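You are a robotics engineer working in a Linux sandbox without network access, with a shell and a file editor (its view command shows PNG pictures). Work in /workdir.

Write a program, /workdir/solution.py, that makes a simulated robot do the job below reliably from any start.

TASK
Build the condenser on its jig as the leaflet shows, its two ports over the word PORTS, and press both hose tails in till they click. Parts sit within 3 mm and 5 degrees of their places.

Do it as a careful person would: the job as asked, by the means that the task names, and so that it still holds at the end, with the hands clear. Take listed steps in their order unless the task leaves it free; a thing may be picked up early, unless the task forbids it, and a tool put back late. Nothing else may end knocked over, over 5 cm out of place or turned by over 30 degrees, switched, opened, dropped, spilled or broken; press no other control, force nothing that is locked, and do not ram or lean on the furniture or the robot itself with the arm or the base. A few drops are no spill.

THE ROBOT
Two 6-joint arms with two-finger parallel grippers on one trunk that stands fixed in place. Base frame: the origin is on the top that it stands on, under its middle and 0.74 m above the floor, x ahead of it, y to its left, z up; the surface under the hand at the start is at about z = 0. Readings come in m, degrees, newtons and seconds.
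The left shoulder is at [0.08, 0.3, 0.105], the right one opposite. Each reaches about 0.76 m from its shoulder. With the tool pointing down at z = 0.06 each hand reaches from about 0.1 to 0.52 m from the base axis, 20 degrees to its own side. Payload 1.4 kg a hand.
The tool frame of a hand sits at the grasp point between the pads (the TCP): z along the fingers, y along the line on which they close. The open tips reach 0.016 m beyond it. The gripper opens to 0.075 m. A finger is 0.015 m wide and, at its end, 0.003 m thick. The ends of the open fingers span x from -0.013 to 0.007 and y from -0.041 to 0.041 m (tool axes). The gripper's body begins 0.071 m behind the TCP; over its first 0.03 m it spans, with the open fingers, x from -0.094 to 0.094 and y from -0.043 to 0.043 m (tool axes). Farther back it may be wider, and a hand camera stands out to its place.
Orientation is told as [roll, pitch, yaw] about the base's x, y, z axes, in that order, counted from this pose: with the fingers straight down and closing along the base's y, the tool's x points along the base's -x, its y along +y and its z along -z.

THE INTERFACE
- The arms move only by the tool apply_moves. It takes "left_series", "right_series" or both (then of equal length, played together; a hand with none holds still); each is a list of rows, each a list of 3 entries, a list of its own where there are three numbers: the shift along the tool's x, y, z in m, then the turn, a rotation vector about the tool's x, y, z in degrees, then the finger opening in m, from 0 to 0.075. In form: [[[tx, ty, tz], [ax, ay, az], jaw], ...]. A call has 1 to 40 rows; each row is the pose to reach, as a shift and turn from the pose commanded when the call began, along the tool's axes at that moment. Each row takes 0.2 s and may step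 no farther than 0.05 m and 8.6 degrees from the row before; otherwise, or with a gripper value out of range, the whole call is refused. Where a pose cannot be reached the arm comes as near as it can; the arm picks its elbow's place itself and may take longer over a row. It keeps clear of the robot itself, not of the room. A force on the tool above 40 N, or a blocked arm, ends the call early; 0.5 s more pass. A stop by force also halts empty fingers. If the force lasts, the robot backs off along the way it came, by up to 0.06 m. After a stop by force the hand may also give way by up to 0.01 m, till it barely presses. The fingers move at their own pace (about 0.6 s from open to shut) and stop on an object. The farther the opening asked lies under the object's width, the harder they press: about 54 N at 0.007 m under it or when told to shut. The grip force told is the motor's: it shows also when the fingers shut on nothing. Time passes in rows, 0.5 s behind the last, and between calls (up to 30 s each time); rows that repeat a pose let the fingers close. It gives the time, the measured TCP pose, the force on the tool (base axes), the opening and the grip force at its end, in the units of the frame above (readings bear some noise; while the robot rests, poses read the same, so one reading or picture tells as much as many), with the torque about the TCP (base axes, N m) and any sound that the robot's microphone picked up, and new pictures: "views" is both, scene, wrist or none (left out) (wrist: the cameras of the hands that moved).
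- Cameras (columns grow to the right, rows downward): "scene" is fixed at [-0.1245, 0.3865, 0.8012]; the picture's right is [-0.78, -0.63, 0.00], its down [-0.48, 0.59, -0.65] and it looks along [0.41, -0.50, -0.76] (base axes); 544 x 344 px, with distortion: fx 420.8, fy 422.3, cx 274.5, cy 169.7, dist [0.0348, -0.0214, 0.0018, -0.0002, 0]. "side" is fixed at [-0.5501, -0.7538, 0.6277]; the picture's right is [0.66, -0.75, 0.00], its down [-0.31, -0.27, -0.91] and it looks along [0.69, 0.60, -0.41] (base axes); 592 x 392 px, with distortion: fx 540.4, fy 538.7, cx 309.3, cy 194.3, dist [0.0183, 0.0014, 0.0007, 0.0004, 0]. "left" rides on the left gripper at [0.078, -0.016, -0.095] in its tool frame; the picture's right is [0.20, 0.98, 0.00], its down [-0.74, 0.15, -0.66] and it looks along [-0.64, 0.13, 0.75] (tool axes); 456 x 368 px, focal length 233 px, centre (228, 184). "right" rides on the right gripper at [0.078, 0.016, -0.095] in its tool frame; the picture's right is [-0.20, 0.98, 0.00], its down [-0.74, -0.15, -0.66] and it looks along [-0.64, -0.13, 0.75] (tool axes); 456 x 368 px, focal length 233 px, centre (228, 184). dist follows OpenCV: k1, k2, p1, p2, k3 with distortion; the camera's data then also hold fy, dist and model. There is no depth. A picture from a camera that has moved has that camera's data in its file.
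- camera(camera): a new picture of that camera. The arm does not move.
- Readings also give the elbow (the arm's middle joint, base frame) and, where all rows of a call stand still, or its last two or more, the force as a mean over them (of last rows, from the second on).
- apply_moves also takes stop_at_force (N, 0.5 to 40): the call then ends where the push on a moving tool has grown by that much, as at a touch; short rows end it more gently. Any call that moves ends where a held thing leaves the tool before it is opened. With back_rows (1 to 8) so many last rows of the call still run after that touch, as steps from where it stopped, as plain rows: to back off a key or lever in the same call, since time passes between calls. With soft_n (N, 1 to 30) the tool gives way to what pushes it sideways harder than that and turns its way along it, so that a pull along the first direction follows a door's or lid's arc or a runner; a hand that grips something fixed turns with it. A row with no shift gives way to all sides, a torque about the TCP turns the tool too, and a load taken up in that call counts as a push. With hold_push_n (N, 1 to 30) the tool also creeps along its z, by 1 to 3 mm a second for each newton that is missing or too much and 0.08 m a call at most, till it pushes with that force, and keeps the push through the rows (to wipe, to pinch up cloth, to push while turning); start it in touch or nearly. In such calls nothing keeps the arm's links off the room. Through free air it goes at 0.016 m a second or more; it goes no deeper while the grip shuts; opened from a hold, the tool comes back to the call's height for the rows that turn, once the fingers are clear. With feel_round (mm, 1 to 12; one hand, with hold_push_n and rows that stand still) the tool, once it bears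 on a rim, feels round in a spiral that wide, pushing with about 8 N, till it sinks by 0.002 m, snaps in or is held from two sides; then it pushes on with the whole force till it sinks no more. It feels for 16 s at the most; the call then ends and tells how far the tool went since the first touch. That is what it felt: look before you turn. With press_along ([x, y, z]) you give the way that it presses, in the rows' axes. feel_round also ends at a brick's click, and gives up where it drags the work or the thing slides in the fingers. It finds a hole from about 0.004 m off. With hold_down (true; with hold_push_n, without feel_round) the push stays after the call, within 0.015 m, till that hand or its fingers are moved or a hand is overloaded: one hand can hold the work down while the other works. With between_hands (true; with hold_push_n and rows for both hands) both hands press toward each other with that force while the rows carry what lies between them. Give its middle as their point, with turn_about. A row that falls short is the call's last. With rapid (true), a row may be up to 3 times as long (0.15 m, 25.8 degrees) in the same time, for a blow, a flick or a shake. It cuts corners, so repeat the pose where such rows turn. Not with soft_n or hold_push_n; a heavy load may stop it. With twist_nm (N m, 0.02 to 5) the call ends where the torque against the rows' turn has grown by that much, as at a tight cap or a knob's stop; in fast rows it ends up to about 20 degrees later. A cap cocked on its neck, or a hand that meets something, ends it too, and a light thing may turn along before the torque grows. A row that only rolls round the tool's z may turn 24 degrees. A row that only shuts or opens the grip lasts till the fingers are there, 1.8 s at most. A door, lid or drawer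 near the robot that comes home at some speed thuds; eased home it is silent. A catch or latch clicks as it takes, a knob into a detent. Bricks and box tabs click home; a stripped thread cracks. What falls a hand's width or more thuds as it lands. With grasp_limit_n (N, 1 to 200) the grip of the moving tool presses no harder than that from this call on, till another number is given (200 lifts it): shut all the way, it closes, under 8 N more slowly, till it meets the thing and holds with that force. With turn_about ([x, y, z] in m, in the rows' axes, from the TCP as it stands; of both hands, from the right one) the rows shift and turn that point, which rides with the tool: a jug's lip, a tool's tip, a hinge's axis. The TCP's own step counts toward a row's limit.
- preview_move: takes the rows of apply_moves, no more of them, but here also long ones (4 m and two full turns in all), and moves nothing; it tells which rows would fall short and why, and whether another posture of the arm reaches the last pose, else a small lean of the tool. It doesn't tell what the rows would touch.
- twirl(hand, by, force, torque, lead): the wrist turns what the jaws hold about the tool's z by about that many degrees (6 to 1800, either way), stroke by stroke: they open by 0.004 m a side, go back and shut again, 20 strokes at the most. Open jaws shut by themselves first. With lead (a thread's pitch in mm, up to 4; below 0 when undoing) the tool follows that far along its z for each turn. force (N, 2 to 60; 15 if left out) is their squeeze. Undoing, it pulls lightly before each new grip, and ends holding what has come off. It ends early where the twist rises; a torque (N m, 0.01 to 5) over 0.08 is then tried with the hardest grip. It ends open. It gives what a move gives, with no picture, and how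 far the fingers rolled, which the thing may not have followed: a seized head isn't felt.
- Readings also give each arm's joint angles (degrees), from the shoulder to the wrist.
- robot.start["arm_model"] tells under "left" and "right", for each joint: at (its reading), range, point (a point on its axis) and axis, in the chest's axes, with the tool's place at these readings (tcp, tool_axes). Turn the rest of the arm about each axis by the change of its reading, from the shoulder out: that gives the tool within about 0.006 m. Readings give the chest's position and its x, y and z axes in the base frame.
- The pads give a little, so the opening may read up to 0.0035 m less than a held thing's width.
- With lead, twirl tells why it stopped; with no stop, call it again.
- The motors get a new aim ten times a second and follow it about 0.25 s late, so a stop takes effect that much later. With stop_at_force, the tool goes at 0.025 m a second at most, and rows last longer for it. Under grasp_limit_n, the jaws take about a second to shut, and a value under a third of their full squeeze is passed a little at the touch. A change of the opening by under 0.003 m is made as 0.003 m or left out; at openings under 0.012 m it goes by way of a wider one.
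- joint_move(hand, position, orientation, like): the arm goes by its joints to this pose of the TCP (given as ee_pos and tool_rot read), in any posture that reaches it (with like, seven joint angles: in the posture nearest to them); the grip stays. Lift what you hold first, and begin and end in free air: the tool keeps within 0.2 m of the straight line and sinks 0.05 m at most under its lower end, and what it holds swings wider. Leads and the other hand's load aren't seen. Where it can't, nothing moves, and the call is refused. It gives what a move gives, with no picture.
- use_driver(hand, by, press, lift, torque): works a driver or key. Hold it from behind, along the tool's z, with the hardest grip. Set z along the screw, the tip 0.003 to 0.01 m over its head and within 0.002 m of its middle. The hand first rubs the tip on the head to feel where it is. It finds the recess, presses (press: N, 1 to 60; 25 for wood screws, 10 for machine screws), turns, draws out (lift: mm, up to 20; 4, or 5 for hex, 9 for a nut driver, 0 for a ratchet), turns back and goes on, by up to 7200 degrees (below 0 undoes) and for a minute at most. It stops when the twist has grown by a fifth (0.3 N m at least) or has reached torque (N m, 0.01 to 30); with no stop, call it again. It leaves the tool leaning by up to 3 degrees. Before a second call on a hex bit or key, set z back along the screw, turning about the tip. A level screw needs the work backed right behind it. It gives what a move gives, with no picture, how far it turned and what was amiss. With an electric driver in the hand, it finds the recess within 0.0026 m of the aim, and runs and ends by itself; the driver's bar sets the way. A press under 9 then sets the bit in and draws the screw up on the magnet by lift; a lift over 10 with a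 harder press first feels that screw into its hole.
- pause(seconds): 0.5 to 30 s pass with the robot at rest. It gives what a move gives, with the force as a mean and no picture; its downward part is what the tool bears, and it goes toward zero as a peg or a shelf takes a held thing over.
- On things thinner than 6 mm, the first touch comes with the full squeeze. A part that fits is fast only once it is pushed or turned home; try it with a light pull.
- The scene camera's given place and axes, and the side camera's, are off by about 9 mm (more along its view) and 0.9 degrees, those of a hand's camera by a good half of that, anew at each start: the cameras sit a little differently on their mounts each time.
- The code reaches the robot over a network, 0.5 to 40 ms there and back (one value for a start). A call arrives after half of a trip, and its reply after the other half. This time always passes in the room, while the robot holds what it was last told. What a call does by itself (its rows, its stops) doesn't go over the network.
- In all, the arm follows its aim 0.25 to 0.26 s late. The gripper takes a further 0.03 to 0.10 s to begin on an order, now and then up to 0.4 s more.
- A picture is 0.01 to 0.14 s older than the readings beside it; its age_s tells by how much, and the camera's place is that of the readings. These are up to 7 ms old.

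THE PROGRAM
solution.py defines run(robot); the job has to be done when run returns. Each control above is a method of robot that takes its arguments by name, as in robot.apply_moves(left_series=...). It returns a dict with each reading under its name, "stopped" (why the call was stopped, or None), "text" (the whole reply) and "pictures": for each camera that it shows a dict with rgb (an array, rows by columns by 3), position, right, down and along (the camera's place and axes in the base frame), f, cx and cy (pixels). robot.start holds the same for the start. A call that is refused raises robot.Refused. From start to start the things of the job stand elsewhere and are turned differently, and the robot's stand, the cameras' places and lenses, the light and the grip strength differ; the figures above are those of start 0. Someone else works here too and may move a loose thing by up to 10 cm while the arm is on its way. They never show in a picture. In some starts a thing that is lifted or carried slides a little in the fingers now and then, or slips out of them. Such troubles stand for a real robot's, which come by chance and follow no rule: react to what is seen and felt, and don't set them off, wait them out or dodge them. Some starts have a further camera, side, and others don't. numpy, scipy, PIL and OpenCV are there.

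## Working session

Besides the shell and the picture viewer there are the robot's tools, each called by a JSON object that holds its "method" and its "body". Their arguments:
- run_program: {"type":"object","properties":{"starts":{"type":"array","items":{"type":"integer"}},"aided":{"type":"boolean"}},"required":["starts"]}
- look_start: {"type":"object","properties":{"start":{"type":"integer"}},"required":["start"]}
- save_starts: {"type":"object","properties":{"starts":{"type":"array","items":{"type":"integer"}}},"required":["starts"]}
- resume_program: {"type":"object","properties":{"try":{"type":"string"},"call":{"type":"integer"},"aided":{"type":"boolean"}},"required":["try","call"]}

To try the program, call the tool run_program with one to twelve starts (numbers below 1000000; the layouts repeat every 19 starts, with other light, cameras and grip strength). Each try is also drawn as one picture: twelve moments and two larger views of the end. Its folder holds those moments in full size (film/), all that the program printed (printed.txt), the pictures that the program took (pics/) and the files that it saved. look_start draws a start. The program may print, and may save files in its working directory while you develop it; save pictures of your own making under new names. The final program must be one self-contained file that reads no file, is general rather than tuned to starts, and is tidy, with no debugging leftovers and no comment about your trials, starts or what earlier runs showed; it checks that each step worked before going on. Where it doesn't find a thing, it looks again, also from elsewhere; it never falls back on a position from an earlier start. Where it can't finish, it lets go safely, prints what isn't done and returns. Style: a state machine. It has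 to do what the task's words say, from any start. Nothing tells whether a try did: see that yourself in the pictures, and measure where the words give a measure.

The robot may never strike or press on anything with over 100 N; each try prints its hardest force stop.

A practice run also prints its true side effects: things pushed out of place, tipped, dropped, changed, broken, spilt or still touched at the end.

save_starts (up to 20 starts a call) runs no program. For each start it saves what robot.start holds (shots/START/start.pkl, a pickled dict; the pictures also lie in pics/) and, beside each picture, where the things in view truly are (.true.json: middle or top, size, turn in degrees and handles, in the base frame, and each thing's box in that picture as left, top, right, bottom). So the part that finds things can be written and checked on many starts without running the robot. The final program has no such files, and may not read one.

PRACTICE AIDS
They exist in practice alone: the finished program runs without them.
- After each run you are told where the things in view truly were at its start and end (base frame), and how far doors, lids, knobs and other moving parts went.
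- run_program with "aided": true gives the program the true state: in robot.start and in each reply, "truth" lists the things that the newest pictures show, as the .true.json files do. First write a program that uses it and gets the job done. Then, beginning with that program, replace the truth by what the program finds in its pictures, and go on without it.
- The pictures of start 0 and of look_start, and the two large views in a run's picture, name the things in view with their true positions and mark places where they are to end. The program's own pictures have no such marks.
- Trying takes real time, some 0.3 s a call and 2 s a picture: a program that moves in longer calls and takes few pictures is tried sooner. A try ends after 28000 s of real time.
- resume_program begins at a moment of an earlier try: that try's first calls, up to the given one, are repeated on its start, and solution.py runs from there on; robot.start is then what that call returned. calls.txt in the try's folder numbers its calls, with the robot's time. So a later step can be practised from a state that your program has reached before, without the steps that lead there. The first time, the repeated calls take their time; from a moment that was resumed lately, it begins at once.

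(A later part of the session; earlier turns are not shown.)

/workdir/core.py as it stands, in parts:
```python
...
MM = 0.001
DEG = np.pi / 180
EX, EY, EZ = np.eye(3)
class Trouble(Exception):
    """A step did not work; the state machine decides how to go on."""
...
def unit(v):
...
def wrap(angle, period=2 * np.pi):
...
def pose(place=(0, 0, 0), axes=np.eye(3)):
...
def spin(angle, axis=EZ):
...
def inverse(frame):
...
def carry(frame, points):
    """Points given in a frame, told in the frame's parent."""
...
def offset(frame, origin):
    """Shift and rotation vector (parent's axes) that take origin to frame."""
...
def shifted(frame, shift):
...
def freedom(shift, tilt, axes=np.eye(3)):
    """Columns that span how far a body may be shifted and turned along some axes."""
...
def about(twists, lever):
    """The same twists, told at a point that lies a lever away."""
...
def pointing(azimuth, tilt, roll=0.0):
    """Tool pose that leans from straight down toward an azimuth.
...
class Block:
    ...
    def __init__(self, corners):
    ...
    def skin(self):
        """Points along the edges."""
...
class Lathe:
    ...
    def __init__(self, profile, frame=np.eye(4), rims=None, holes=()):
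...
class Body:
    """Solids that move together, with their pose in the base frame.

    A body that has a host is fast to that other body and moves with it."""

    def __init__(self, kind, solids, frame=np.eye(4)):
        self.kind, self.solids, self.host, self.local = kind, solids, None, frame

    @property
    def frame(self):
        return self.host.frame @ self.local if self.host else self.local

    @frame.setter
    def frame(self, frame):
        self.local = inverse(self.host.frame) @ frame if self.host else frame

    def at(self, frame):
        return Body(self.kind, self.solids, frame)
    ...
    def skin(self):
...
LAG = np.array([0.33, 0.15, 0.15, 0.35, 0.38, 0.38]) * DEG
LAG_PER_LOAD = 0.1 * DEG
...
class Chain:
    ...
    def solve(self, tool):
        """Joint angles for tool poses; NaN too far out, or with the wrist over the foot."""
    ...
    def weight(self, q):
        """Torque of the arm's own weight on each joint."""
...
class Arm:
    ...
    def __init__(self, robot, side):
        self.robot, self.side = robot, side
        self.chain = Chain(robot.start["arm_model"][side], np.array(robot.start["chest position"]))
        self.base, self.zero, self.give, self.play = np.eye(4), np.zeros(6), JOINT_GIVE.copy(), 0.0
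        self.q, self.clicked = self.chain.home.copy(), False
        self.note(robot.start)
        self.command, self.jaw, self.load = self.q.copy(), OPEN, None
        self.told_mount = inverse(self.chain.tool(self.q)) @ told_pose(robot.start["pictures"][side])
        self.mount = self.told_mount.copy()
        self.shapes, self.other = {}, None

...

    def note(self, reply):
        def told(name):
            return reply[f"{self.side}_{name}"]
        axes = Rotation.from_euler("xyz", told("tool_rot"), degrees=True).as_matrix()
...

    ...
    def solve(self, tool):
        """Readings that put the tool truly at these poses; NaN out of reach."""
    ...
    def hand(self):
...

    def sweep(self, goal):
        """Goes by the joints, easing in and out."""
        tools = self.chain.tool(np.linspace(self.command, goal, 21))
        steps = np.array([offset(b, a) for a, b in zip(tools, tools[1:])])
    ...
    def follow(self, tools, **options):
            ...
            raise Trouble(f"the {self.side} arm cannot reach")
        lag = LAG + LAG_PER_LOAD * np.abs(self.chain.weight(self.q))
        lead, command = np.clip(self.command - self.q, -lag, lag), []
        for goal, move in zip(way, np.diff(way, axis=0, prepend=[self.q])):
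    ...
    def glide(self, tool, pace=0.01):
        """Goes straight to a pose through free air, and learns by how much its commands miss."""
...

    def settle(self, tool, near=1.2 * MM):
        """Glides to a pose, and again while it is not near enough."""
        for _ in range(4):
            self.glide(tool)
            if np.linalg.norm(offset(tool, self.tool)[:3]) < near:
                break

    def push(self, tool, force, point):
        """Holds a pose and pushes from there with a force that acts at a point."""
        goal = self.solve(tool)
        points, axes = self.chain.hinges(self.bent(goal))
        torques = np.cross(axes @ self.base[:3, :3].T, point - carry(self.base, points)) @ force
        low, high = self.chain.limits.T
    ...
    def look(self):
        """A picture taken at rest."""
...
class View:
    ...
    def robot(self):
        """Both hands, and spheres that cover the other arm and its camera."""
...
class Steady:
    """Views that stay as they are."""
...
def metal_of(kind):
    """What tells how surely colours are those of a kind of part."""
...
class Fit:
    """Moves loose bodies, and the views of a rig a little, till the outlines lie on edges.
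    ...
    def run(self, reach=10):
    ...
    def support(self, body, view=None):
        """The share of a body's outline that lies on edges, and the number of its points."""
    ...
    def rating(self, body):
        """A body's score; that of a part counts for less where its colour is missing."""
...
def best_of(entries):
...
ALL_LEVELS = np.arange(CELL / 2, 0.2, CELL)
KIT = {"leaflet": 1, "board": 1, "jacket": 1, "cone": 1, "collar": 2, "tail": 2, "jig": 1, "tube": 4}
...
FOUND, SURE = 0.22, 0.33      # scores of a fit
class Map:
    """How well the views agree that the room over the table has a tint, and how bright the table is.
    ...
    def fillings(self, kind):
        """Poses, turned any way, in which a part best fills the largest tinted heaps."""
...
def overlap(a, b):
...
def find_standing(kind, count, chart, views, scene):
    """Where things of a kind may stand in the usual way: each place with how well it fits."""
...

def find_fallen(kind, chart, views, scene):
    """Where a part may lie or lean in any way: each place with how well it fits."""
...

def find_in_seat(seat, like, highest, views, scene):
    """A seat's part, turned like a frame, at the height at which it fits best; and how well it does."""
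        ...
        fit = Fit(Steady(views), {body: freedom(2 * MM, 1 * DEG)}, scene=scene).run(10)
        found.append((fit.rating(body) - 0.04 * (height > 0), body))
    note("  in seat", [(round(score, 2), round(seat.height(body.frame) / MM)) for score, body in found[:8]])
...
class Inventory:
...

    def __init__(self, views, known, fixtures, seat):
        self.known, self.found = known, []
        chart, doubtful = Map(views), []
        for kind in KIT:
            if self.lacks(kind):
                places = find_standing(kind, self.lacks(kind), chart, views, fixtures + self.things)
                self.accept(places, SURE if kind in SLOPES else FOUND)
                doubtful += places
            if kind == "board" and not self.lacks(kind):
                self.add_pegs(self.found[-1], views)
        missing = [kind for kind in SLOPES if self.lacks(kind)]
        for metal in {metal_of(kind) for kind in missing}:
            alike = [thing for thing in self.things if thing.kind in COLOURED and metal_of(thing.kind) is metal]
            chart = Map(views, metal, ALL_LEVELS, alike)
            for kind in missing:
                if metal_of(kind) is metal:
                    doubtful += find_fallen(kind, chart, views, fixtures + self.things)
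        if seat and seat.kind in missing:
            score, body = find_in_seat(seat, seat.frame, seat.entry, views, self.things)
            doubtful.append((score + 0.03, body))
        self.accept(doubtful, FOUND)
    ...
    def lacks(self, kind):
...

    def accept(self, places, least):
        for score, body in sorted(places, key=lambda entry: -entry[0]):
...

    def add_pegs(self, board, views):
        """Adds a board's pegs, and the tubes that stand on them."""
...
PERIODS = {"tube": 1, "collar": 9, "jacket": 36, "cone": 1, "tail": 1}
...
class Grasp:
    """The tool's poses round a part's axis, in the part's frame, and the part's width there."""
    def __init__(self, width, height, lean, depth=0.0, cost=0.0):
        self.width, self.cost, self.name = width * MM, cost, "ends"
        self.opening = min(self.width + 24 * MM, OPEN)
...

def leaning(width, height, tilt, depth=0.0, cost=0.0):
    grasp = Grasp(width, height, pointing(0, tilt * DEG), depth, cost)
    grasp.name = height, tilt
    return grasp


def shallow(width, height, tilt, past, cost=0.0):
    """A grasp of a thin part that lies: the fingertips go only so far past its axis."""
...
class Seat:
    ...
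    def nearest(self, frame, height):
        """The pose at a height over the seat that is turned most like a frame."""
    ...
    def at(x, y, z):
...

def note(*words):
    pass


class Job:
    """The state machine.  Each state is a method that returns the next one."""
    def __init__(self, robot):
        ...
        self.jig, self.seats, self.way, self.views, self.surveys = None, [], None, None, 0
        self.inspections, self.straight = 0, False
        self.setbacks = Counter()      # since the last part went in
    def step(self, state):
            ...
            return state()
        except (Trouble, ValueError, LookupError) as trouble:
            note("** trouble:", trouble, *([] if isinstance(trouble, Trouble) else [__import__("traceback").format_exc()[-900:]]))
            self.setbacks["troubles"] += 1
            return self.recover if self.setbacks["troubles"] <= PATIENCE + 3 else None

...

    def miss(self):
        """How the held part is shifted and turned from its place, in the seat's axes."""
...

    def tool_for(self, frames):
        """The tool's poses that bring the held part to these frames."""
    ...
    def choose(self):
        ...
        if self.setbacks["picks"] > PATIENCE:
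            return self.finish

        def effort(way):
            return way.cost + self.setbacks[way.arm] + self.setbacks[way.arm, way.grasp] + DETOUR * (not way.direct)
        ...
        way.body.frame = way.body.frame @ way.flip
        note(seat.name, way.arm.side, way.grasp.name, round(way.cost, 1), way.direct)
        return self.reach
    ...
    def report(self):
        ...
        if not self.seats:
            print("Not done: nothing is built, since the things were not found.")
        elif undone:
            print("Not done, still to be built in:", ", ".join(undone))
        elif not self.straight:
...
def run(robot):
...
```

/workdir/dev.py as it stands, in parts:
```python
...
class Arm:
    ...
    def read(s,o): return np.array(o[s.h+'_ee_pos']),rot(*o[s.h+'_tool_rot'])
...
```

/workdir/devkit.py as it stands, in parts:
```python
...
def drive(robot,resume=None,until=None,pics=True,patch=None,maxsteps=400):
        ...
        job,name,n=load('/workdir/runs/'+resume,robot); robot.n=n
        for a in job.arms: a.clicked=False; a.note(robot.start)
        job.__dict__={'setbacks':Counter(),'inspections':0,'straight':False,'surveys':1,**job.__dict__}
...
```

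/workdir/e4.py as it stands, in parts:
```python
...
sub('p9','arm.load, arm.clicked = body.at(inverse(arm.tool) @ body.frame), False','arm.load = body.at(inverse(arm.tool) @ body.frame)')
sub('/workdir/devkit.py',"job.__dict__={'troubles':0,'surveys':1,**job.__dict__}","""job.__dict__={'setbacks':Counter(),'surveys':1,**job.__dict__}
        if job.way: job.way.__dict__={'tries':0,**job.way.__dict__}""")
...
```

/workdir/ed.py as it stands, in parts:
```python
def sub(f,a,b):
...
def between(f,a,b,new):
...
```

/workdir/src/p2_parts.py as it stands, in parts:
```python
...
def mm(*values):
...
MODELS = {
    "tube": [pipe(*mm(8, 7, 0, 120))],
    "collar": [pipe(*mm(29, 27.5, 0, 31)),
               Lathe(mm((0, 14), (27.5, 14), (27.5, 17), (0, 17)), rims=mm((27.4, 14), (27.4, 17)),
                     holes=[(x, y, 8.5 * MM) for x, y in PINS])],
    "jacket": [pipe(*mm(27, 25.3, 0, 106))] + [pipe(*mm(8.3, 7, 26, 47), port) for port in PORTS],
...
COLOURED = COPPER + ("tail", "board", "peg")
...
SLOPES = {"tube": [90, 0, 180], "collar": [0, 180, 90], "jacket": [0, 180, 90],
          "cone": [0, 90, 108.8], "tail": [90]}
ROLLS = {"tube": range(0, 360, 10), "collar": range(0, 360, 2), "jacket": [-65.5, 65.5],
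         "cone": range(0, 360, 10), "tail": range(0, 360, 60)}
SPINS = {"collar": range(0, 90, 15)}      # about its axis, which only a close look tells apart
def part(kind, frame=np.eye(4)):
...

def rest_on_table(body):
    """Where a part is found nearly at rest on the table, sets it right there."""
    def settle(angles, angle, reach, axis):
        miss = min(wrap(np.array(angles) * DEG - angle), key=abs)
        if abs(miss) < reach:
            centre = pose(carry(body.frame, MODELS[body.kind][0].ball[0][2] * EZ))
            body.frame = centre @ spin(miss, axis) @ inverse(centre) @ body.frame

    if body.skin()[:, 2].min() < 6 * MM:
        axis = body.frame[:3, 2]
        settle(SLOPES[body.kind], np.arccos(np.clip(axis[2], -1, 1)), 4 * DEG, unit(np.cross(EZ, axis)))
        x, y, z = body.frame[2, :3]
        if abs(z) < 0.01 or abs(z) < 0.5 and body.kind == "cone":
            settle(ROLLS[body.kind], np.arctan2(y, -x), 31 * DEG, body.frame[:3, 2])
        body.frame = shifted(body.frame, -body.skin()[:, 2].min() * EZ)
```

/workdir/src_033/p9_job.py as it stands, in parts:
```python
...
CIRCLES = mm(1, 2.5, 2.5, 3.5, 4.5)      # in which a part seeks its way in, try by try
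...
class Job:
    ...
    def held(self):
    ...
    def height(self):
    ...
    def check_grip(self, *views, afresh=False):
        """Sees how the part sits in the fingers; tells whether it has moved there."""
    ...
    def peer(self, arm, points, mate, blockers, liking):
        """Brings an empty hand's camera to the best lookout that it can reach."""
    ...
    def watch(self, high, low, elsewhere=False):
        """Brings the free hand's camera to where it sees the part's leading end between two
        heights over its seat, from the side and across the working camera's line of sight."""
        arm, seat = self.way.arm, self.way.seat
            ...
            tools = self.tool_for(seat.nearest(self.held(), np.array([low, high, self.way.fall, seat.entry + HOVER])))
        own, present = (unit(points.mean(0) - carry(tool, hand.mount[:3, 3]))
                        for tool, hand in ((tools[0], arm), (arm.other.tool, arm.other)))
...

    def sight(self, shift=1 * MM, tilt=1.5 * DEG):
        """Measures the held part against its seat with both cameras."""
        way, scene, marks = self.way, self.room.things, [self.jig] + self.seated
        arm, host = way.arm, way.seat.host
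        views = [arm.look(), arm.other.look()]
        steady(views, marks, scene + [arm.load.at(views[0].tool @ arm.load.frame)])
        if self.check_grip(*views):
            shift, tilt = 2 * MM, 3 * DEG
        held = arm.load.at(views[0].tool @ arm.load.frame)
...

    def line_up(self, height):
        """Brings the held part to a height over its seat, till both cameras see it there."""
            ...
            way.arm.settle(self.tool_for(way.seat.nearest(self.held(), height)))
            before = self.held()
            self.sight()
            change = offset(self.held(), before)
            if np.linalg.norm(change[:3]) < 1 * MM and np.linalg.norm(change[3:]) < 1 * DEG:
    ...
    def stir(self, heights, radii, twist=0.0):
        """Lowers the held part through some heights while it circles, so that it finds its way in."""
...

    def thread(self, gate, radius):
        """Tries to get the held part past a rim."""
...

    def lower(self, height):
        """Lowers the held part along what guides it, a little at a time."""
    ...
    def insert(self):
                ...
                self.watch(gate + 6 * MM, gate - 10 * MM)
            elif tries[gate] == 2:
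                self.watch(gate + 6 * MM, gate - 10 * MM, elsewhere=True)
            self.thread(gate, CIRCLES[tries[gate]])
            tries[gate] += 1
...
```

View /workdir/v/a.png

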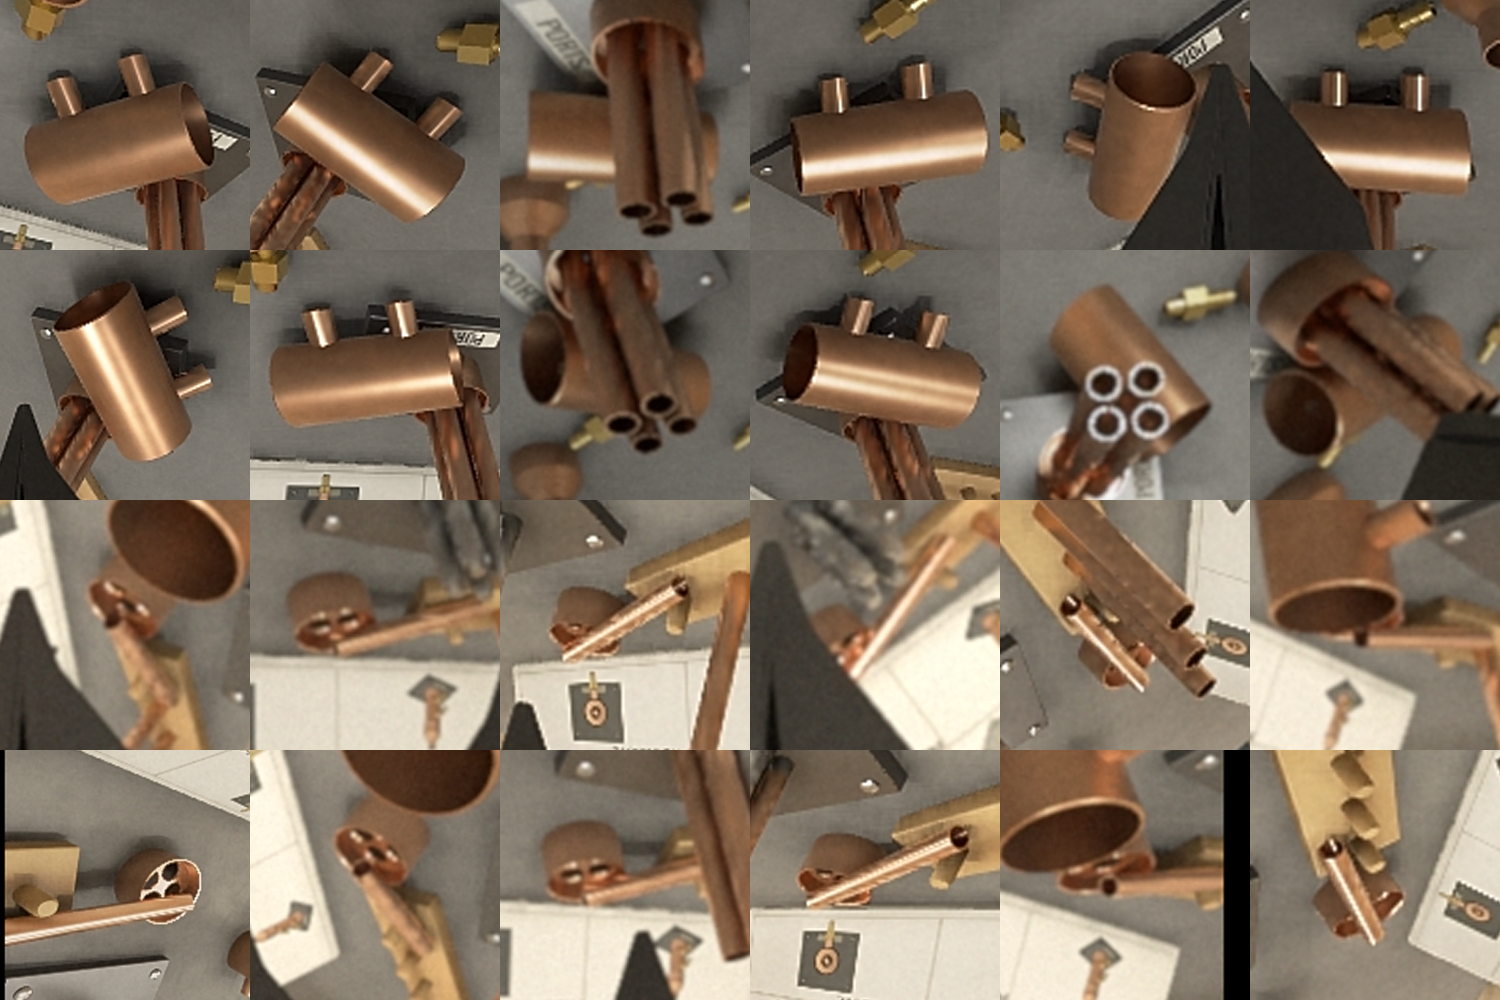

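```bash
cd /workdir && python3 - <<'E'
from ed import *
between('p7','def find_fallen(','def find_in_seat(','''def find_fallen(kind, views, scene):
    """Where a part may lie or lean in any way: each place with how well it fits."""
    middle, metal = pose(MODELS[kind][0].ball[0] * EZ), metal_of(kind)
    turns = {"collar": spin(np.array(SPINS["collar"]) * DEG), "jacket": spin(np.arange(0, 360, 15) * DEG),
             "tail": [end @ spin(roll * DEG) for end in (np.eye(4), pose(mm(0, 0, 10)) @ spin(np.pi, EX))
                      for roll in (0, 30)]}
    alike = [thing for thing in scene if thing.kind in COLOURED and metal_of(thing.kind) is metal]

    def fitted(frame, shift, tilt, reach):
        body = part(kind, frame)
        loose = about(freedom(shift, tilt), body.place - (frame @ middle)[:3, 3])
        fit = Fit(Steady(views), {body: loose}, scene=scene).run(reach)
        share, count = fit.support(body)
        return (share - FOUND) * count, fit, body

    found = []
    for frame in Map(views, metal, ALL_LEVELS, alike).fillings(kind):
        frame = fitted(frame, 3 * MM, 5 * DEG, 12)[2].frame
        frame = best_of(fitted(frame @ middle @ turned @ inverse(middle), 2 * MM, 4 * DEG, 8)
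                        for turned in turns.get(kind, [np.eye(4)]))[2].frame
        _, fit, body = fitted(frame, 2 * MM, 3 * DEG, 6)
        found.append((fit.rating(body), body))
        rest_on_table(body)
    note("fallen", kind, [(round(score, 2), body.place / MM, body.frame[:3, 2], body.frame[2, 0]) for score, body in found])
    return found


''')
between('p7','    def __init__(self, views, known, fixtures, seat):','    @property\n    def things','''    def __init__(self, views, known, fixtures, seat):
        self.known, self.found = known, []
        chart, doubtful = Map(views), []
        for kind in KIT:
            if self.lacks(kind):
                places = find_standing(kind, self.lacks(kind), chart, views, fixtures + self.things)
                self.accept(places, SURE if kind in SLOPES else FOUND)
                doubtful += places
            if kind == "board" and not self.lacks(kind):
                self.add_pegs(self.found[-1], views)
        if seat and self.lacks(seat.kind):
            score, body = find_in_seat(seat, seat.frame, seat.entry, views, self.things)
            doubtful.append((score + 0.03, body))
        while True:
            places = [place for kind in SLOPES if self.lacks(kind)
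                      for place in find_fallen(kind, views, fixtures + self.things)]
            if not self.accept(doubtful + places, FOUND, most=1):
                break

''')
between('p7','    def accept(self','    def add_pegs','''    def accept(self, places, least, most=4):
        """Takes the best places that score enough and leave room for each other; tells whether there was one."""
        before = len(self.found)
        for score, body in sorted(places, key=lambda entry: -entry[0]):
            if score > least and self.lacks(body.kind) and len(self.found) < before + most:
                if not any(overlap(body, other) for other in self.found):
                    self.found.append(body)
        return len(self.found) > before

''')
between('p2','def rest_on_table(','@@@END@@@','') if False else None
s=open('src/p2_parts.py').read()
i=s.index('def rest_on_table(')
s=s[:i]+'''def rest_on_table(body):
    """Where a part is found nearly at rest on the table, sets it right there."""
    rested, middle = body.at(body.frame), MODELS[body.kind][0].ball[0] * EZ

    def settle(angles, angle, reach, axis):
        miss = min(wrap(np.array(angles) * DEG - angle), key=abs)
        if abs(miss) < reach:
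            centre = pose(carry(rested.frame, middle))
            rested.frame = centre @ spin(miss, axis) @ inverse(centre) @ rested.frame

    axis = body.frame[:3, 2]
    settle(SLOPES[body.kind], np.arccos(np.clip(axis[2], -1, 1)), 4 * DEG, unit(np.cross(EZ, axis)))
    x, y, z = rested.frame[2, :3]
    if abs(z) < 0.01 or abs(z) < 0.5 and body.kind == "cone":
        settle(ROLLS[body.kind], np.arctan2(y, -x), 31 * DEG, rested.frame[:3, 2])
    gap = rested.skin()[:, 2].min()
    if abs(gap) < 6 * MM:
        body.frame = shifted(rested.frame, -gap * EZ)
'''
open('src/p2_parts.py','w').write(s)
E
python3 build.py; export OMP_NUM_THREADS=1 OPENBLAS_NUM_THREADS=1; (python3 t60.py 033_start38/st/0145_study.pkl 033_start21/st/0560_study.pkl > /tmp/o1 2>&1 &  python3 t60.py 033_start38/st/0356_study.pkl 033_start21/st/0692_study.pkl > /tmp/o2 2>&1; wait); cat /tmp/o1 /tmp/o2 | cut -c1-300
```

```text
033_start38/st/0145_study.pkl seated 0
     in seat ((0 3) (-0.04 5) (-0.04 14) (-0.04 15) (-0.04 25) (-0.04 26) (-0.04 35) (-0.04 44))
   fallen tube ((0.23 [407.93 -67.86 14.92] [-0.57 0.82 0] 0.77) (0.14 [371.52 48.34 -0.65] [-0.32 -0.82 0.47] 0.85) (0.12 [392.83 -141.74 20.65] [0.09 0.99 -0.11] 0.37))
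   fallen collar ((0.32 [378.7 -75.94 31] [0 0 -1] 0) (0.14 [377.19 -51.6 28.72] [-0.96 -0.27 0.09] -0.41) (0.01 [-27.3 -84.59 59.44] [0.98 -0.2 0.03] 0.41))
   fallen tube ((0.3 [375.92 -82.02 46.18] [-0.27 0.95 -0.18] 0.35) (0.26 [336.2 52.41 17.19] [0.28 -0.93 0.21] 0.91) (0 [-17.99 -154.84 31.03] [0.18 0.86 0.47] 0.27))
   found ((board 0.65) (tube 0.53) (tube 0.48) (tube 0.47) (jacket 0.52) (cone 0.56) (collar 0.43) (tail 0.45) (tail 0.41) (collar 0.42) (tube 0.32))
   65s
033_start21/st/0560_study.pkl seated 5
     in seat ((0.02 0) (-0.02 6) (-0.03 14) (-0.03 17) (-0.03 22) (-0.03 29) (-0.04 37) (-0.04 42))
   fallen jacket ((0.51 [237.64 -133.24 43] [0.82 -0.57 -0.01] -0.78) (0.51 [237.64 -133.25 43] [0.82 -0.57 -0.01] -0.78) (0.5 [237.62 -133.27 43.02] [0.82 -0.57 -0.01] -0.78))
   fallen tail ((0.27 [238.39 -226.92 9.53] [-1 -0.04 0] 1))
   fallen tail ((0.33 [238.39 -226.92 9.53] [-1 -0.04 0] 1))
   found ((board 0.62) (cone 0.59) (collar 0.43) (tail 0.45) (jacket 0.58) (tail 0.42))
   77s
033_start38/st/0356_study.pkl seated 3
     in seat ((0.03 2) (-0.03 6) (-0.03 10) (-0.02 21) (-0.04 27) (-0.04 28) (-0.03 39) (-0.04 41))
   fallen tube ((0.09 [24.71 -517.44 177.89] [-0.01 -1 -0.08] -0.97) (0.1 [24.77 -614.63 170.54] [0.01 1 0.08] -0.9) (0.12 [24.04 -642.96 168.75] [0.02 1 0.08] 0.2))
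   fallen collar ((0.31 [378.39 -76.24 31] [0 0 -1] 0) (0 [-38.8 -51.08 147.3] [0.98 -0.05 0.21] -0.53) (0.01 [237.77 -131.76 94.02] [0.52 0.03 0.86] 0.5))
   fallen tail ((0.29 [165.9 -168.11 9.53] [-0.9 -0.44 0] 0.5) (0.01 [81.16 -143.52 114.95] [-0.55 0.21 0.81] 0.07) (0 [93.78 60.87 136.32] [-0.22 0.87 0.44] 0.45))
   fallen tube ((0.11 [26.31 -521.64 178.46] [-0.02 -1 -0.09] 0.99) (0.09 [23.79 -514.1 178.1] [0.01 -1 -0.08] 0.96) (0.32 [374.43 -81.48 46.81] [-0.26 0.95 -0.19] 0.42))
   fallen tail ((0.29 [165.9 -168.11 9.53] [-0.9 -0.44 0] 0.5) (0.01 [81.16 -143.52 114.95] [-0.55 0.21 0.81] 0.07) (0 [93.78 60.87 136.32] [-0.22 0.87 0.44] 0.45))
   fallen tail ((0.29 [165.9 -168.11 9.53] [-0.9 -0.44 0] 0.5) (0.01 [81.16 -143.52 114.95] [-0.55 0.21 0.81] 0.07) (0 [93.78 60.87 136.32] [-0.22 0.87 0.44] 0.45))
   found ((board 0.63) (jacket 0.49) (cone 0.46) (collar 0.43) (tail 0.4) (collar 0.41) (tube 0.37) (tail 0.36))
   87s
033_start21/st/0692_study.pkl seated 5
     in seat ((0.04 0) (0.04 7) (0.04 9) (0.02 17) (0 22) (-0.01 28) (-0.02 35) (-0.03 40))
   fallen jacket ((0.52 [315.76 -211.36 31.05] [-0.45 0.88 0.16] -0.62) (0.51 [315.76 -211.36 31.01] [-0.45 0.88 0.16] -0.62) (0.52 [315.76 -211.36 31.05] [-0.45 0.88 0.16] -0.62))
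   found ((board 0.66) (cone 0.6) (collar 0.44) (tail 0.43) (tail 0.42) (jacket 0.54))
   61s
```

```bash
cd /workdir && grep -h "^  seated" runs/03[013]*/log.txt | sed 's/[][]//g' | awk '{d=sqrt($3*$3+$4*$4); print d}' | sort -n | awk '{a[NR]=$1} END{print NR,a[int(NR*.5)],a[int(NR*.9)],a[int(NR*.97)],a[NR-3],a[NR-2],a[NR-1],a[NR]}'; python3 - <<'E'
import glob,re,collections
C=collections.defaultdict(collections.Counter)
for f in glob.glob('/workdir/runs/03[013]*/log.txt'):
    cur=None;n=collections.Counter()
    for l in open(f):
        m=re.match(r'(a tube|the [a-z ]+?) (left|right) (\(.*\)|ends) ',l)
        if m: cur=(m.group(1),m.group(3)); n=collections.Counter()
        m=re.match(r'  stir ([\d.]+) ([\d.]+) ',l)
        if m and m.group(2)!='1': n[m.group(1)]+=1
        if l.startswith(('> release','> press','** ')) and n:
            C[cur][max(n.values())]+=1; n=collections.Counter()
for k in sorted(C): print(k,dict(sorted(C[k].items())))
E
```

```text
231 0.707107 1.55416 2.06197 2.34446 2.43403 2.97431 5.57248
('a tube', '(108 -48)') {4: 1}
('a tube', '(108 -60)') {1: 1}
('a tube', '(108 -75)') {1: 1}
('a tube', '(108 58)') {1: 3, 3: 1}
('a tube', '(108 90)') {1: 4}
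('a tube', '(110 -25)') {1: 3}
('a tube', '(110 25)') {1: 25, 2: 1}
('a tube', '(110 35)') {1: 37, 2: 2}
('a tube', '(110 45)') {1: 15}
('a tube', '(110 55)') {1: 1}
('the cone', '(59 105)') {2: 1}
('the cone', '(59 75)') {1: 1}
('the cone', '(64 30)') {1: 16, 2: 2}
('the cone', '(64 40)') {1: 2}
('the jacket', '(53 -60)') {2: 1}
('the jacket', '(80 40)') {1: 14, 2: 5}
('the jacket', '(94 40)') {1: 2, 2: 1}
('the jacket', '(94 50)') {2: 1}
('the lower collar', '(22 -33)') {1: 21, 2: 3, 5: 1}
('the lower hose tail', '(7 -48)') {1: 4, 2: 1}
('the lower hose tail', '(7 -65)') {1: 16, 2: 2}
('the lower hose tail', '(7 -78)') {1: 2}
('the lower hose tail', '(7 65)') {1: 4}
('the lower hose tail', '(7 78)') {1: 2}
('the upper collar', '(20 -26)') {1: 2, 2: 1}
('the upper collar', '(20 20)') {1: 2}
('the upper collar', '(20 35)') {1: 4, 5: 2}
('the upper collar', '(22 -33)') {1: 9, 2: 1}
('the upper collar', '(23 -38)') {1: 2, 3: 1}
('the upper hose tail', '(7 -48)') {1: 2}
('the upper hose tail', '(7 -65)') {1: 5}
('the upper hose tail', '(7 -78)') {1: 3}
('the upper hose tail', '(7 105)') {1: 1}
('the upper hose tail', '(7 65)') {1: 6, 2: 1}
('the upper hose tail', '(7 90)') {1: 4, 2: 1, 3: 1}
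```

```bash
cd /workdir && grep -l "the upper collar .* (20 35)" runs/03[013]*/log.txt; for f in $(grep -l "the upper collar .* (20 35)" runs/03[013]*/log.txt); do echo $f; awk '/the upper collar/{f=1} /^the cone/{f=0} f' $f | grep -E "stir|^\*\*|^the|seated" | cut -c1-100 | head -14; done
```

```text
runs/030_start4/log.txt
runs/031_start27/log.txt
runs/031_start32/log.txt
runs/031_start34/log.txt
runs/033_start22/log.txt
runs/033_start28/log.txt
runs/030_start4/log.txt
the upper collar left (20 35) 5.5 True
** trouble: the collar has slipped out of the fingers
the upper collar right (23 -38) 3.2 True
  stir 19 1 -> [0.52 1.36 17.32 0.42 -0.04 0.2] [0 -0.3 -0.7]
  stir 7 0.98 -> [-1.08 0.64 7.7 -0.18 0.29 0.01] [0.5 1.3 -0.9]
  stir 0 0.98 -> [-0.99 0.04 3.58 -0.17 0.33 0.25] [0.6 1.6 0.4]
  stir 0 2.47 -> [-1.4 0.88 4.44 -0.1 0.63 0.2] [-1.3 -1.6 -1.2]
  stir 0 2.97 -> [-0.63 -0.15 1.96 -0.05 0.32 0.19] [-1.4 0.2 -1.3]
  stir -1 1 -> [-0.87 -0.53 1.95 -0.34 0.44 -0.11] [0.1 -0.7 -0.2]
  seated 0.43 [1.86 0.89 1.2 0.34 -2.13 0.91]
runs/031_start27/log.txt
the upper collar right (20 20) 3.8 True
** trouble: the collar is not where it was
the upper collar left (20 35) 4.2 True
  stir 19 1 -> [-0.35 0.03 21.26 0.45 0.09 0.07] [1.1 -0.6 -1]
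  stir 7 0.98 -> [-0.72 -0.38 8.46 -0.02 0.18 -0.02] [1.3 -0.9 -0.6]
  stir 0 0.98 -> [-0.94 -0.25 1.59 0.08 0.41 -0.2] [-0.1 0.7 -0.4]
  stir -1 1 -> [-1.18 -0.02 1.27 0.16 0.5 0.04] [-1.6 2.7 -1.2]
  seated 0.43 [-1.79 -0.1 1.55 -1.2 0.17 0.69]
runs/031_start32/log.txt
the upper collar left (20 35) 4.3 True
  stir 19 1 -> [0.86 0.47 17.83 -0.2 -0.16 0.06] [-0.1 -1.9 -0.8]
  stir 7 0.98 -> [-0.58 -0.81 4.8 -0.49 0.03 0.13] [0.5 -0.9 -0.5]
  stir 0 0.98 -> [1.31 -0.56 1.27 -0.39 0.03 -0.17] [0.1 -0.6 1.4]
  seated 0.35 [-1.97 -0.69 2.17 -0.56 -0.27 -1.06]
runs/031_start34/log.txt
the upper collar left (20 35) 4.2 True
  stir 19 1 -> [-0.64 -1.88 16.14 -0.27 -0.11 0.22] [-0.2 1.5 -2.2]
  stir 7 0.98 -> [-1.62 0.15 12.02 0.51 1.04 -0.09] [0.3 -0.7 -1]
  stir 7 2.47 -> [0.02 0.83 8.47 0.31 -0.02 -0.12] [-0.7 -0.3 -1.8]
  stir 0 0.98 -> [0.15 -1.32 5.4 0.31 0.16 0.04] [-1.1 1.2 -0.2]
  stir 0 2.47 -> [-1.89 3.44 17.22 2.44 1.31 0.12] [0.4 0.1 2]
  stir 0 2.97 -> [-1.2 4.26 17.15 2.65 1.02 0.12] [1.3 -1.5 5.5]
  stir 0 3.46 -> [-1.4 3.11 17.11 2.51 1.15 -0.02] [0.8 -1.4 5.7]
  stir 0 4.45 -> [-0.19 -2.68 13.09 0.51 1.44 -0.28] [-0.9 -0.2 9]
** trouble: the upper collar does not go in
  stir 7 0.98 -> [1.93 -1.29 1.74 -0.57 -0.49 -0.21] [1.3 -2.4 1.4]
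  stir -1 1 -> [1.76 -1 1.29 0.06 -0.14 -0.23] [0.2 0.6 2.1]
  stir -1 1 -> [1.77 -0.58 2.29 0.39 -0.07 -0.35] [-2.5 3.5 1.2]
  seated 0.41 [-1.51 0.82 1.75 -0.26 -0.25 0.57]
runs/033_start22/log.txt
the upper collar right (22 -33) 3.1 True
** trouble: the collar has slipped out of the fingers
the upper collar left (20 35) 4.2 True
  stir 19.87 1 -> [-0.48 -2.58 14.67 -0.37 -0.12 0.38] [0.1 -0.5 -0.8]
  stir 7 0.98 -> [0.2 -0.71 8.71 0.35 0.23 0.17] [0 0.7 -2]
  stir 1 0.98 -> [0.56 -0.9 7.2 0.35 0.2 -0.11] [-1.9 2.1 0.3]
  stir 1 2.47 -> [0.78 -1.34 6.21 0.64 0.26 -0.16] [0.6 -1.1 0.5]
  stir 1 2.47 -> [-2.54 3.94 8.59 1.2 0.65 0.02] [-0.5 -0.4 3.3]
  stir 1 3.46 -> [-6.02 5.66 15.68 2.23 1.74 0.49] [0.2 -0.4 1.1]
  stir 7 2.47 -> [-3.48 4.68 15.56 1.65 1.22 0.21] [-0.5 -0.8 1.9]
  stir 7 2.47 -> [-2.39 4.68 15.06 1.5 1.13 0.02] [0.3 1 2.1]
  stir 7 3.46 -> [0.52 -1.32 5.6 -0.1 -0.33 0.06] [0.2 -2.2 -0.7]
  stir 1 4.45 -> [1.07 -0.92 2.33 0.17 -0.11 0.04] [0.1 0.1 1.1]
  stir -1 1 -> [0.79 -1.32 2.3 0.36 0.14 0.01] [-0.5 -1.6 -0.3]
runs/033_start28/log.txt
the upper collar right (20 35) 4.1 True
  stir 19 1 -> [1.02 0.58 16.72 0.3 -0.2 0.14] [-0.4 0 -1]
  stir 7 0.98 -> [-1.17 0.91 5.86 0.17 0.38 -0.21] [0.5 -0.3 -1.3]
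  stir 1 0.98 -> [-0.34 -0.24 1.03 0.04 0.11 0.2] [-0.2 0.8 1]
  seated 0.46 [-0.64 0.38 0.61 0.32 -0.38 0.71]
```

```bash
cd /workdir && python3 - <<'E'
from ed import *
# arm
sub('p3','''        """Goes by the joints, easing in and out."""
        tools =''','''        """Goes by the joints through free air, easing in and out."""
        slip = self.lag() + 0.6 * DEG
        self.command = self.q + np.clip(self.command - self.q, -slip, slip)
        tools =''')
sub('p3','''    def sweep(self, goal):''','''    def lag(self):
        return LAG + LAG_PER_LOAD * np.abs(self.chain.weight(self.q))

    def sweep(self, goal):''')
sub('p3','''        lag = LAG + LAG_PER_LOAD * np.abs(self.chain.weight(self.q))
        lead,''','''        lag = self.lag()
        lead,''')
between('p3','    def settle(self','    def push(self','''    def settle(self, tool, near=1.2 * MM):
        """Glides to a pose, and again while it is not near enough."""
        for attempt in range(4):
            self.glide(tool)
            miss = np.linalg.norm(offset(tool, self.tool)[:3])
            note("    settle", attempt, miss / MM) if miss > 4 * MM else None
            if miss < near:
                break
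            if attempt > 1 and miss > 7 * MM:
                raise Trouble(f"the {self.side} hand is held back")

''')
# seat check
sub('p7','''        found.append((fit.rating(body) - 0.04 * (height > 0), body))''','''        in_line = np.hypot(*(inverse(seat.frame) @ body.frame)[:2, 3]) < 4 * MM
        found.append((fit.rating(body) * in_line - 0.04 * (height > 0), body))''')
# watching
sub('p9','''        heights over its seat, from the side and across the working camera's line of sight."""''','''        heights over its seat, from the side and across the working camera's line of sight,
        or else across its own."""''')
between('p9','''        own, present = (unit(''','''    def sight(self''','''        eye = carry(arm.other.tool, arm.other.mount[:3, 3]) if elsewhere else carry(tools[0], arm.mount[:3, 3])
        across = unit(np.cross(points.mean(0) - eye, axis))
        unlike = [self.jig, self.way.body] + [body for body in self.seated if body.kind != seat.kind]
        blockers = [arm.hand().at(tools[0])] + [thing for thing in self.room.things if thing not in unlike]
        mate = np.r_[arm.solve(tools), [arm.q]]
        self.peer(arm.other, points, mate[np.isfinite(mate).all(1)], blockers,
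                  lambda sight: (1.5 + elsewhere) * np.abs(sight @ across) - 1.5 * np.abs(sight @ axis))

''')
sub('p9','''    def sight(self, shift=1 * MM, tilt=1.5 * DEG):
        """Measures the held part against its seat with both cameras."""
        way, scene, marks = self.way, self.room.things, [self.jig] + self.seated
        arm, host = way.arm, way.seat.host
        views = [arm.look(), arm.other.look()]
''','''    def sight(self, shift=1 * MM, tilt=1.5 * DEG, all_round=False):
        """Measures the held part against its seat with both cameras; all round, the free one looks from two sides."""
        way, scene, marks = self.way, self.room.things, [self.jig] + self.seated
        arm, host = way.arm, way.seat.host
        views = [arm.look(), arm.other.look()]
        if all_round:
            self.watch(self.height(), self.height() - 14 * MM, elsewhere=True)
            views.append(arm.other.look())
''')
sub('p9','''        if self.check_grip(*views):
            shift''','''        if self.check_grip(*views) or all_round:
            shift''')
sub('p9','''    def line_up(self, height):''','''    def line_up(self, height, all_round=False):''')
sub('p9','''            before = self.held()
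            self.sight()
''','''            before = self.held()
            self.sight(all_round=all_round)
''')
between('p9','    def thread(self','    def lower(self','''    def thread(self, gate, attempt):
        """Tries to get the held part past a rim."""
        self.line_up(gate + 4 * MM, all_round=attempt > 1)
        radius, share = CIRCLES[attempt], np.linspace(0, 1, 40 if attempt else 20)
        twist = (1 < PERIODS[self.way.seat.kind] < 36) * radius * DEG / MM
        self.stir(gate + np.interp(share, [0, 0.15, 0.7, 1], mm(3, -1, -4, -7)),
                  np.interp(share, [0, 0.15, 0.7, 1], [0, 0.2 * radius, radius, 0]), twist)

''')
sub('p9','''            elif tries[gate] == 2:
                self.watch(gate + 6 * MM, gate - 10 * MM, elsewhere=True)
            self.thread(gate, CIRCLES[tries[gate]])''','''            self.thread(gate, tries[gate])''')
E
python3 build.py; cat dev_run.py; sed -n '/def watch/,/def line_up/p' src/p9_job.py | head -30
```

```text
import sys
# usage: dev_run.py RESUME|- UNTIL-expression [patch body]
r=None if sys.argv[1]=='-' else sys.argv[1]
patch=sys.argv[3] if len(sys.argv)>3 else 'pass'
open('/workdir/solution.py','w').write(f'''import os; os.environ['OMP_NUM_THREADS']=os.environ['OPENBLAS_NUM_THREADS']='1'
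import sys; sys.path.insert(0,'/workdir')
from devkit import *
def patch(job):
    {patch}
def run(robot):
    drive(robot,resume={r!r},until=lambda job,name: {sys.argv[2]},patch=patch)
''')
    def watch(self, high, low, elsewhere=False):
        """Brings the free hand's camera to where it sees the part's leading end between two
        heights over its seat, from the side and across the working camera's line of sight,
        or else across its own."""
        arm, seat = self.way.arm, self.way.seat
        axis, skin = seat.frame[:3, 2], part(seat.kind).skin()
        points = carry(seat.above(np.array([high, low])), skin[skin[:, 2] < skin[:, 2].min() + 25 * MM][::5])
        points = np.concatenate(points)
        tools = arm.tool[None]
        if arm.load:
            tools = self.tool_for(seat.nearest(self.held(), np.array([low, high, self.way.fall, seat.entry + HOVER])))
        eye = carry(arm.other.tool, arm.other.mount[:3, 3]) if elsewhere else carry(tools[0], arm.mount[:3, 3])
        across = unit(np.cross(points.mean(0) - eye, axis))
        unlike = [self.jig, self.way.body] + [body for body in self.seated if body.kind != seat.kind]
        blockers = [arm.hand().at(tools[0])] + [thing for thing in self.room.things if thing not in unlike]
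        mate = np.r_[arm.solve(tools), [arm.q]]
        self.peer(arm.other, points, mate[np.isfinite(mate).all(1)], blockers,
                  lambda sight: (1.5 + elsewhere) * np.abs(sight @ across) - 1.5 * np.abs(sight @ axis))

    def sight(self, shift=1 * MM, tilt=1.5 * DEG, all_round=False):
        """Measures the held part against its seat with both cameras; all round, the free one looks from two sides."""
        way, scene, marks = self.way, self.room.things, [self.jig] + self.seated
        arm, host = way.arm, way.seat.host
        views = [arm.look(), arm.other.look()]
        if all_round:
            self.watch(self.height(), self.height() - 14 * MM, elsewhere=True)
            views.append(arm.other.look())
        steady(views, marks, scene + [arm.load.at(views[0].tool @ arm.load.frame)])
        if self.check_grip(*views) or all_round:
            shift, tilt = 2 * MM, 3 * DEG
```

```bash
cd /workdir && sed -n 17,62p src/p4_room.py; grep -n "note(" core.py | grep -v "self.note\|def note" | wc -l; awk 'length>120' core.py | wc -l; python3 -c "import pyflakes" 2>&1; python3 -c "import pycodestyle" 2>&1; python3 --version
```

```text
def post(x, y, radius, height):
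    return Body("post", [Lathe([(0, 0), (radius, 0), (radius, height), (0, height)])],
                pose((x, y, 0)))


def gaps(bodies, points):
    """For each cloud of points, its distance from each body; rough where that is large."""
    found = np.stack([body.gap(points[:, ::23]).min(1) for body in bodies], 1)
    for k, body in enumerate(bodies):
        near = found[:, k] < 0.07
        if near.any():
            found[near, k] = body.gap(points[near]).min(1)
    return found


def apart(points, centres, radii):
    """Distance of each point from the nearest sphere."""
    squares = (np.sum(points ** 2, -1)[..., None, :] + np.sum(centres ** 2, -1)[..., None]
               - 2 * centres @ np.swapaxes(points, -1, -2))
    return (np.sqrt(np.maximum(squares, 0)) - radii[:, None]).min(-2)


class Room:
    """What stands about, and ways for the arms between it."""

    def __init__(self, arms):
        self.arms, self.things = arms, []
        self.pole = [post(-0.02, 0, 0.065, 0.05), post(-0.02, 0, 0.035, 0.9)]
        self.cruise = CRUISE      # on their way, the hands stay above this height
        self.chance = np.random.default_rng(0)

    @property
    def feet(self):
        return [Body("foot", FOOT, arm.base @ pose(arm.chain.points[0] * (1, 1, 0))) for arm in self.arms]

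    def clearances(self, arm, q, opening, load=None, ignore=(), mate=None):
        """For each q, how far an arm with its hand and load is from the table (first)
        and from each other thing.  The other arm counts where its q is given."""
        cloud = arm.cloud(q, opening, load)
        centres, radii = arm.balls(q)
        bodies = [WALLS] + self.pole + [thing for thing in self.things if thing not in ignore]
        found = [cloud[..., 2], (centres[..., 2] - radii)[:, 1:], arm.chain.outreach(q)[:, None] - 0.02,
                 apart(cloud[:, ::3], centres[:, :5], radii[:5]) + 0.008,
                 apart(centres[:, 9:], centres[:, :5], radii[:5]) - radii[9:] + 0.008]
        if mate is not None:
            other = arm.other
22
10
Traceback (most recent call last):
  File "<string>", line 1, in <module>
    import pyflakes
ModuleNotFoundError: No module named 'pyflakes'
Traceback (most recent call last):
  File "<string>", line 1, in <module>
    import pycodestyle
ModuleNotFoundError: No module named 'pycodestyle'
Python 3.13.15
```

```bash
cd /workdir && python3 - <<'E'
from ed import *
# dev-only bits out of the source
sub('p8','self.width, self.cost, self.name = width * MM, cost, "ends"','self.width, self.cost = width * MM, cost')
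between('p8','def leaning(','def shallow(','''def leaning(width, height, tilt, depth=0.0, cost=0.0):
    return Grasp(width, height, pointing(0, tilt * DEG), depth, cost)


''')
between('p9','    def miss(self):','    def tool_for(','')
sub('p9','''def note(*words):
    pass


''','')
sub('p9','''        except (Trouble, ValueError, LookupError) as trouble:
            note("** trouble:", trouble, *([] if isinstance(trouble, Trouble) else [__import__("traceback").format_exc()[-900:]]))
            self.setbacks["troubles"] += 1
''','''        except (Trouble, ValueError, LookupError) as trouble:      # the others: a measurement without data
            note("** trouble:", trouble, *([] if isinstance(trouble, Trouble) else [__import__("traceback").format_exc()[-900:]]))
            self.trouble = trouble
            self.setbacks["troubles"] += 1
''')
sub('p9','self.inspections, self.straight = 0, False','self.inspections, self.straight, self.trouble = 0, False, None')
sub('p9','''            print("Not done, still to be built in:", ", ".join(undone))''','''            print(f"Not done, since {self.trouble}. Still to be built in:", ", ".join(undone))''')
sub('p9','''            print("Not done: nothing is built, since the things were not found.")''','''            print(f"Not done, since {self.trouble}. Nothing is built.")''')
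sub('p9','''            return self.finish

        def effort''','''            self.trouble = f"{seat.name} was taken again and again in vain"
            return self.finish

        def effort''')
sub('p9','way.grasp.name,','GRASP_NAME(way),')
s=open('src/p3_arm.py').read().replace('self.note(','self.read(').replace('def note(self','def read(self'); open('src/p3_arm.py','w').write(s)
s=open('devkit.py').read().replace('a.note(robot.start)','a.read(robot.start)')
s+='''
def _miss(self):
    back = inverse(self.way.seat.frame)
    return offset(back @ self.held(), back @ self.way.seat.nearest(self.held(), 0.0))
core.Job.miss=_miss
def _gname(way):
    t=way.grasp.tools[0]; return (round(t[2,3]/MM),round(float(np.degrees(np.arctan2(t[0,2],-t[2,2])))))
core.GRASP_NAME=_gname
'''
open('devkit.py','w').write(s)
E
cat > build.py <<'E'
import glob,ast,re,collections
src=''.join(open(f).read() for f in sorted(glob.glob('/workdir/src/p*.py'))).rstrip()+'\n'
open('/workdir/core.py','w').write(src+'\n\ndef note(*words):\n    pass\n')
lines=src.split('\n'); drop=set()
for n in ast.walk(ast.parse(src)):
    if isinstance(n,ast.Expr):
        v=n.value.body if isinstance(n.value,ast.IfExp) else n.value
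        if isinstance(v,ast.Call) and getattr(v.func,'id','')=='note': drop|=set(range(n.lineno-1,n.end_lineno))
out='\n'.join(l for k,l in enumerate(lines) if k not in drop)
out=re.sub(r'\n{4,}','\n\n\n',out); out=re.sub(r'(?<=[^\n])\n\n(# -{10})',r'\n\n\n\1',out)
open('/workdir/final.py','w').write(out)
tree=ast.parse(out)
# lint: unused names, long lines
words=collections.Counter(re.findall(r'[A-Za-z_]\w*',re.sub(r'""".*?"""|#.*?\n','',out,flags=re.S)))
for n in ast.walk(tree):
    if isinstance(n,(ast.FunctionDef,ast.ClassDef)) and words[n.name]<2 and not n.name.startswith('__'): print('unused',n.name)
    if isinstance(n,ast.FunctionDef):
        st={x.id for x in ast.walk(n) if isinstance(x,ast.Name) and isinstance(x.ctx,ast.Store)}|{a.arg for a in n.args.args}
        ld={x.id for x in ast.walk(n) if isinstance(x,ast.Name) and isinstance(x.ctx,ast.Load)}
        if st-ld-{'_','self'}: print('unused in',n.name,st-ld-{'_','self'})
    if isinstance(n,ast.Name) and isinstance(n.ctx,ast.Store) and n.id.isupper() and words[n.id]<2: print('unused',n.id)
    if isinstance(n,ast.Attribute) and isinstance(n.ctx,ast.Store) and words[n.attr]<2: print('unused attr',n.attr)
    if isinstance(n,ast.alias) and words[(n.asname or n.name).split('.')[0]]<2: print('unused import',n.name)
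for k,l in enumerate(out.split('\n')):
    if len(l)>120: print('long',k+1,l.strip()[:60])
E
python3 build.py; wc -l final.py
```

```text
unused import dijkstra
unused in move {'step'}
unused in spot {'before'}
unused in sight {'fit', 'before'}
unused in ports_aside {'fit'}
long 831 ways = [np.r_[a, b[-2::-1]][::1 - 2 * side] for a, b, share 
long 836 way = np.concatenate([way[:1]] + [np.linspace(a, b, int(trav
long 997 agree = cv2.findEssentialMat(*flat, np.eye(3), cv2.USAC_MAGS
long 1267 table = (self.clear[rows, None] * np.exp(-0.5 * ((self.offse
long 1287 self.step += np.linalg.solve(stiffness, weight * (share * mi
long 1575 places = [(pinpoint(tube.at(tube.frame), views, self.things 
long 1923 fit = Fit(rig, {thing: freedom([2 * MM, 2 * MM, 0], [0, 0, 2
long 2166 self.stir(np.linspace(before, max(before - 12 * MM, height -
2342 final.py
```

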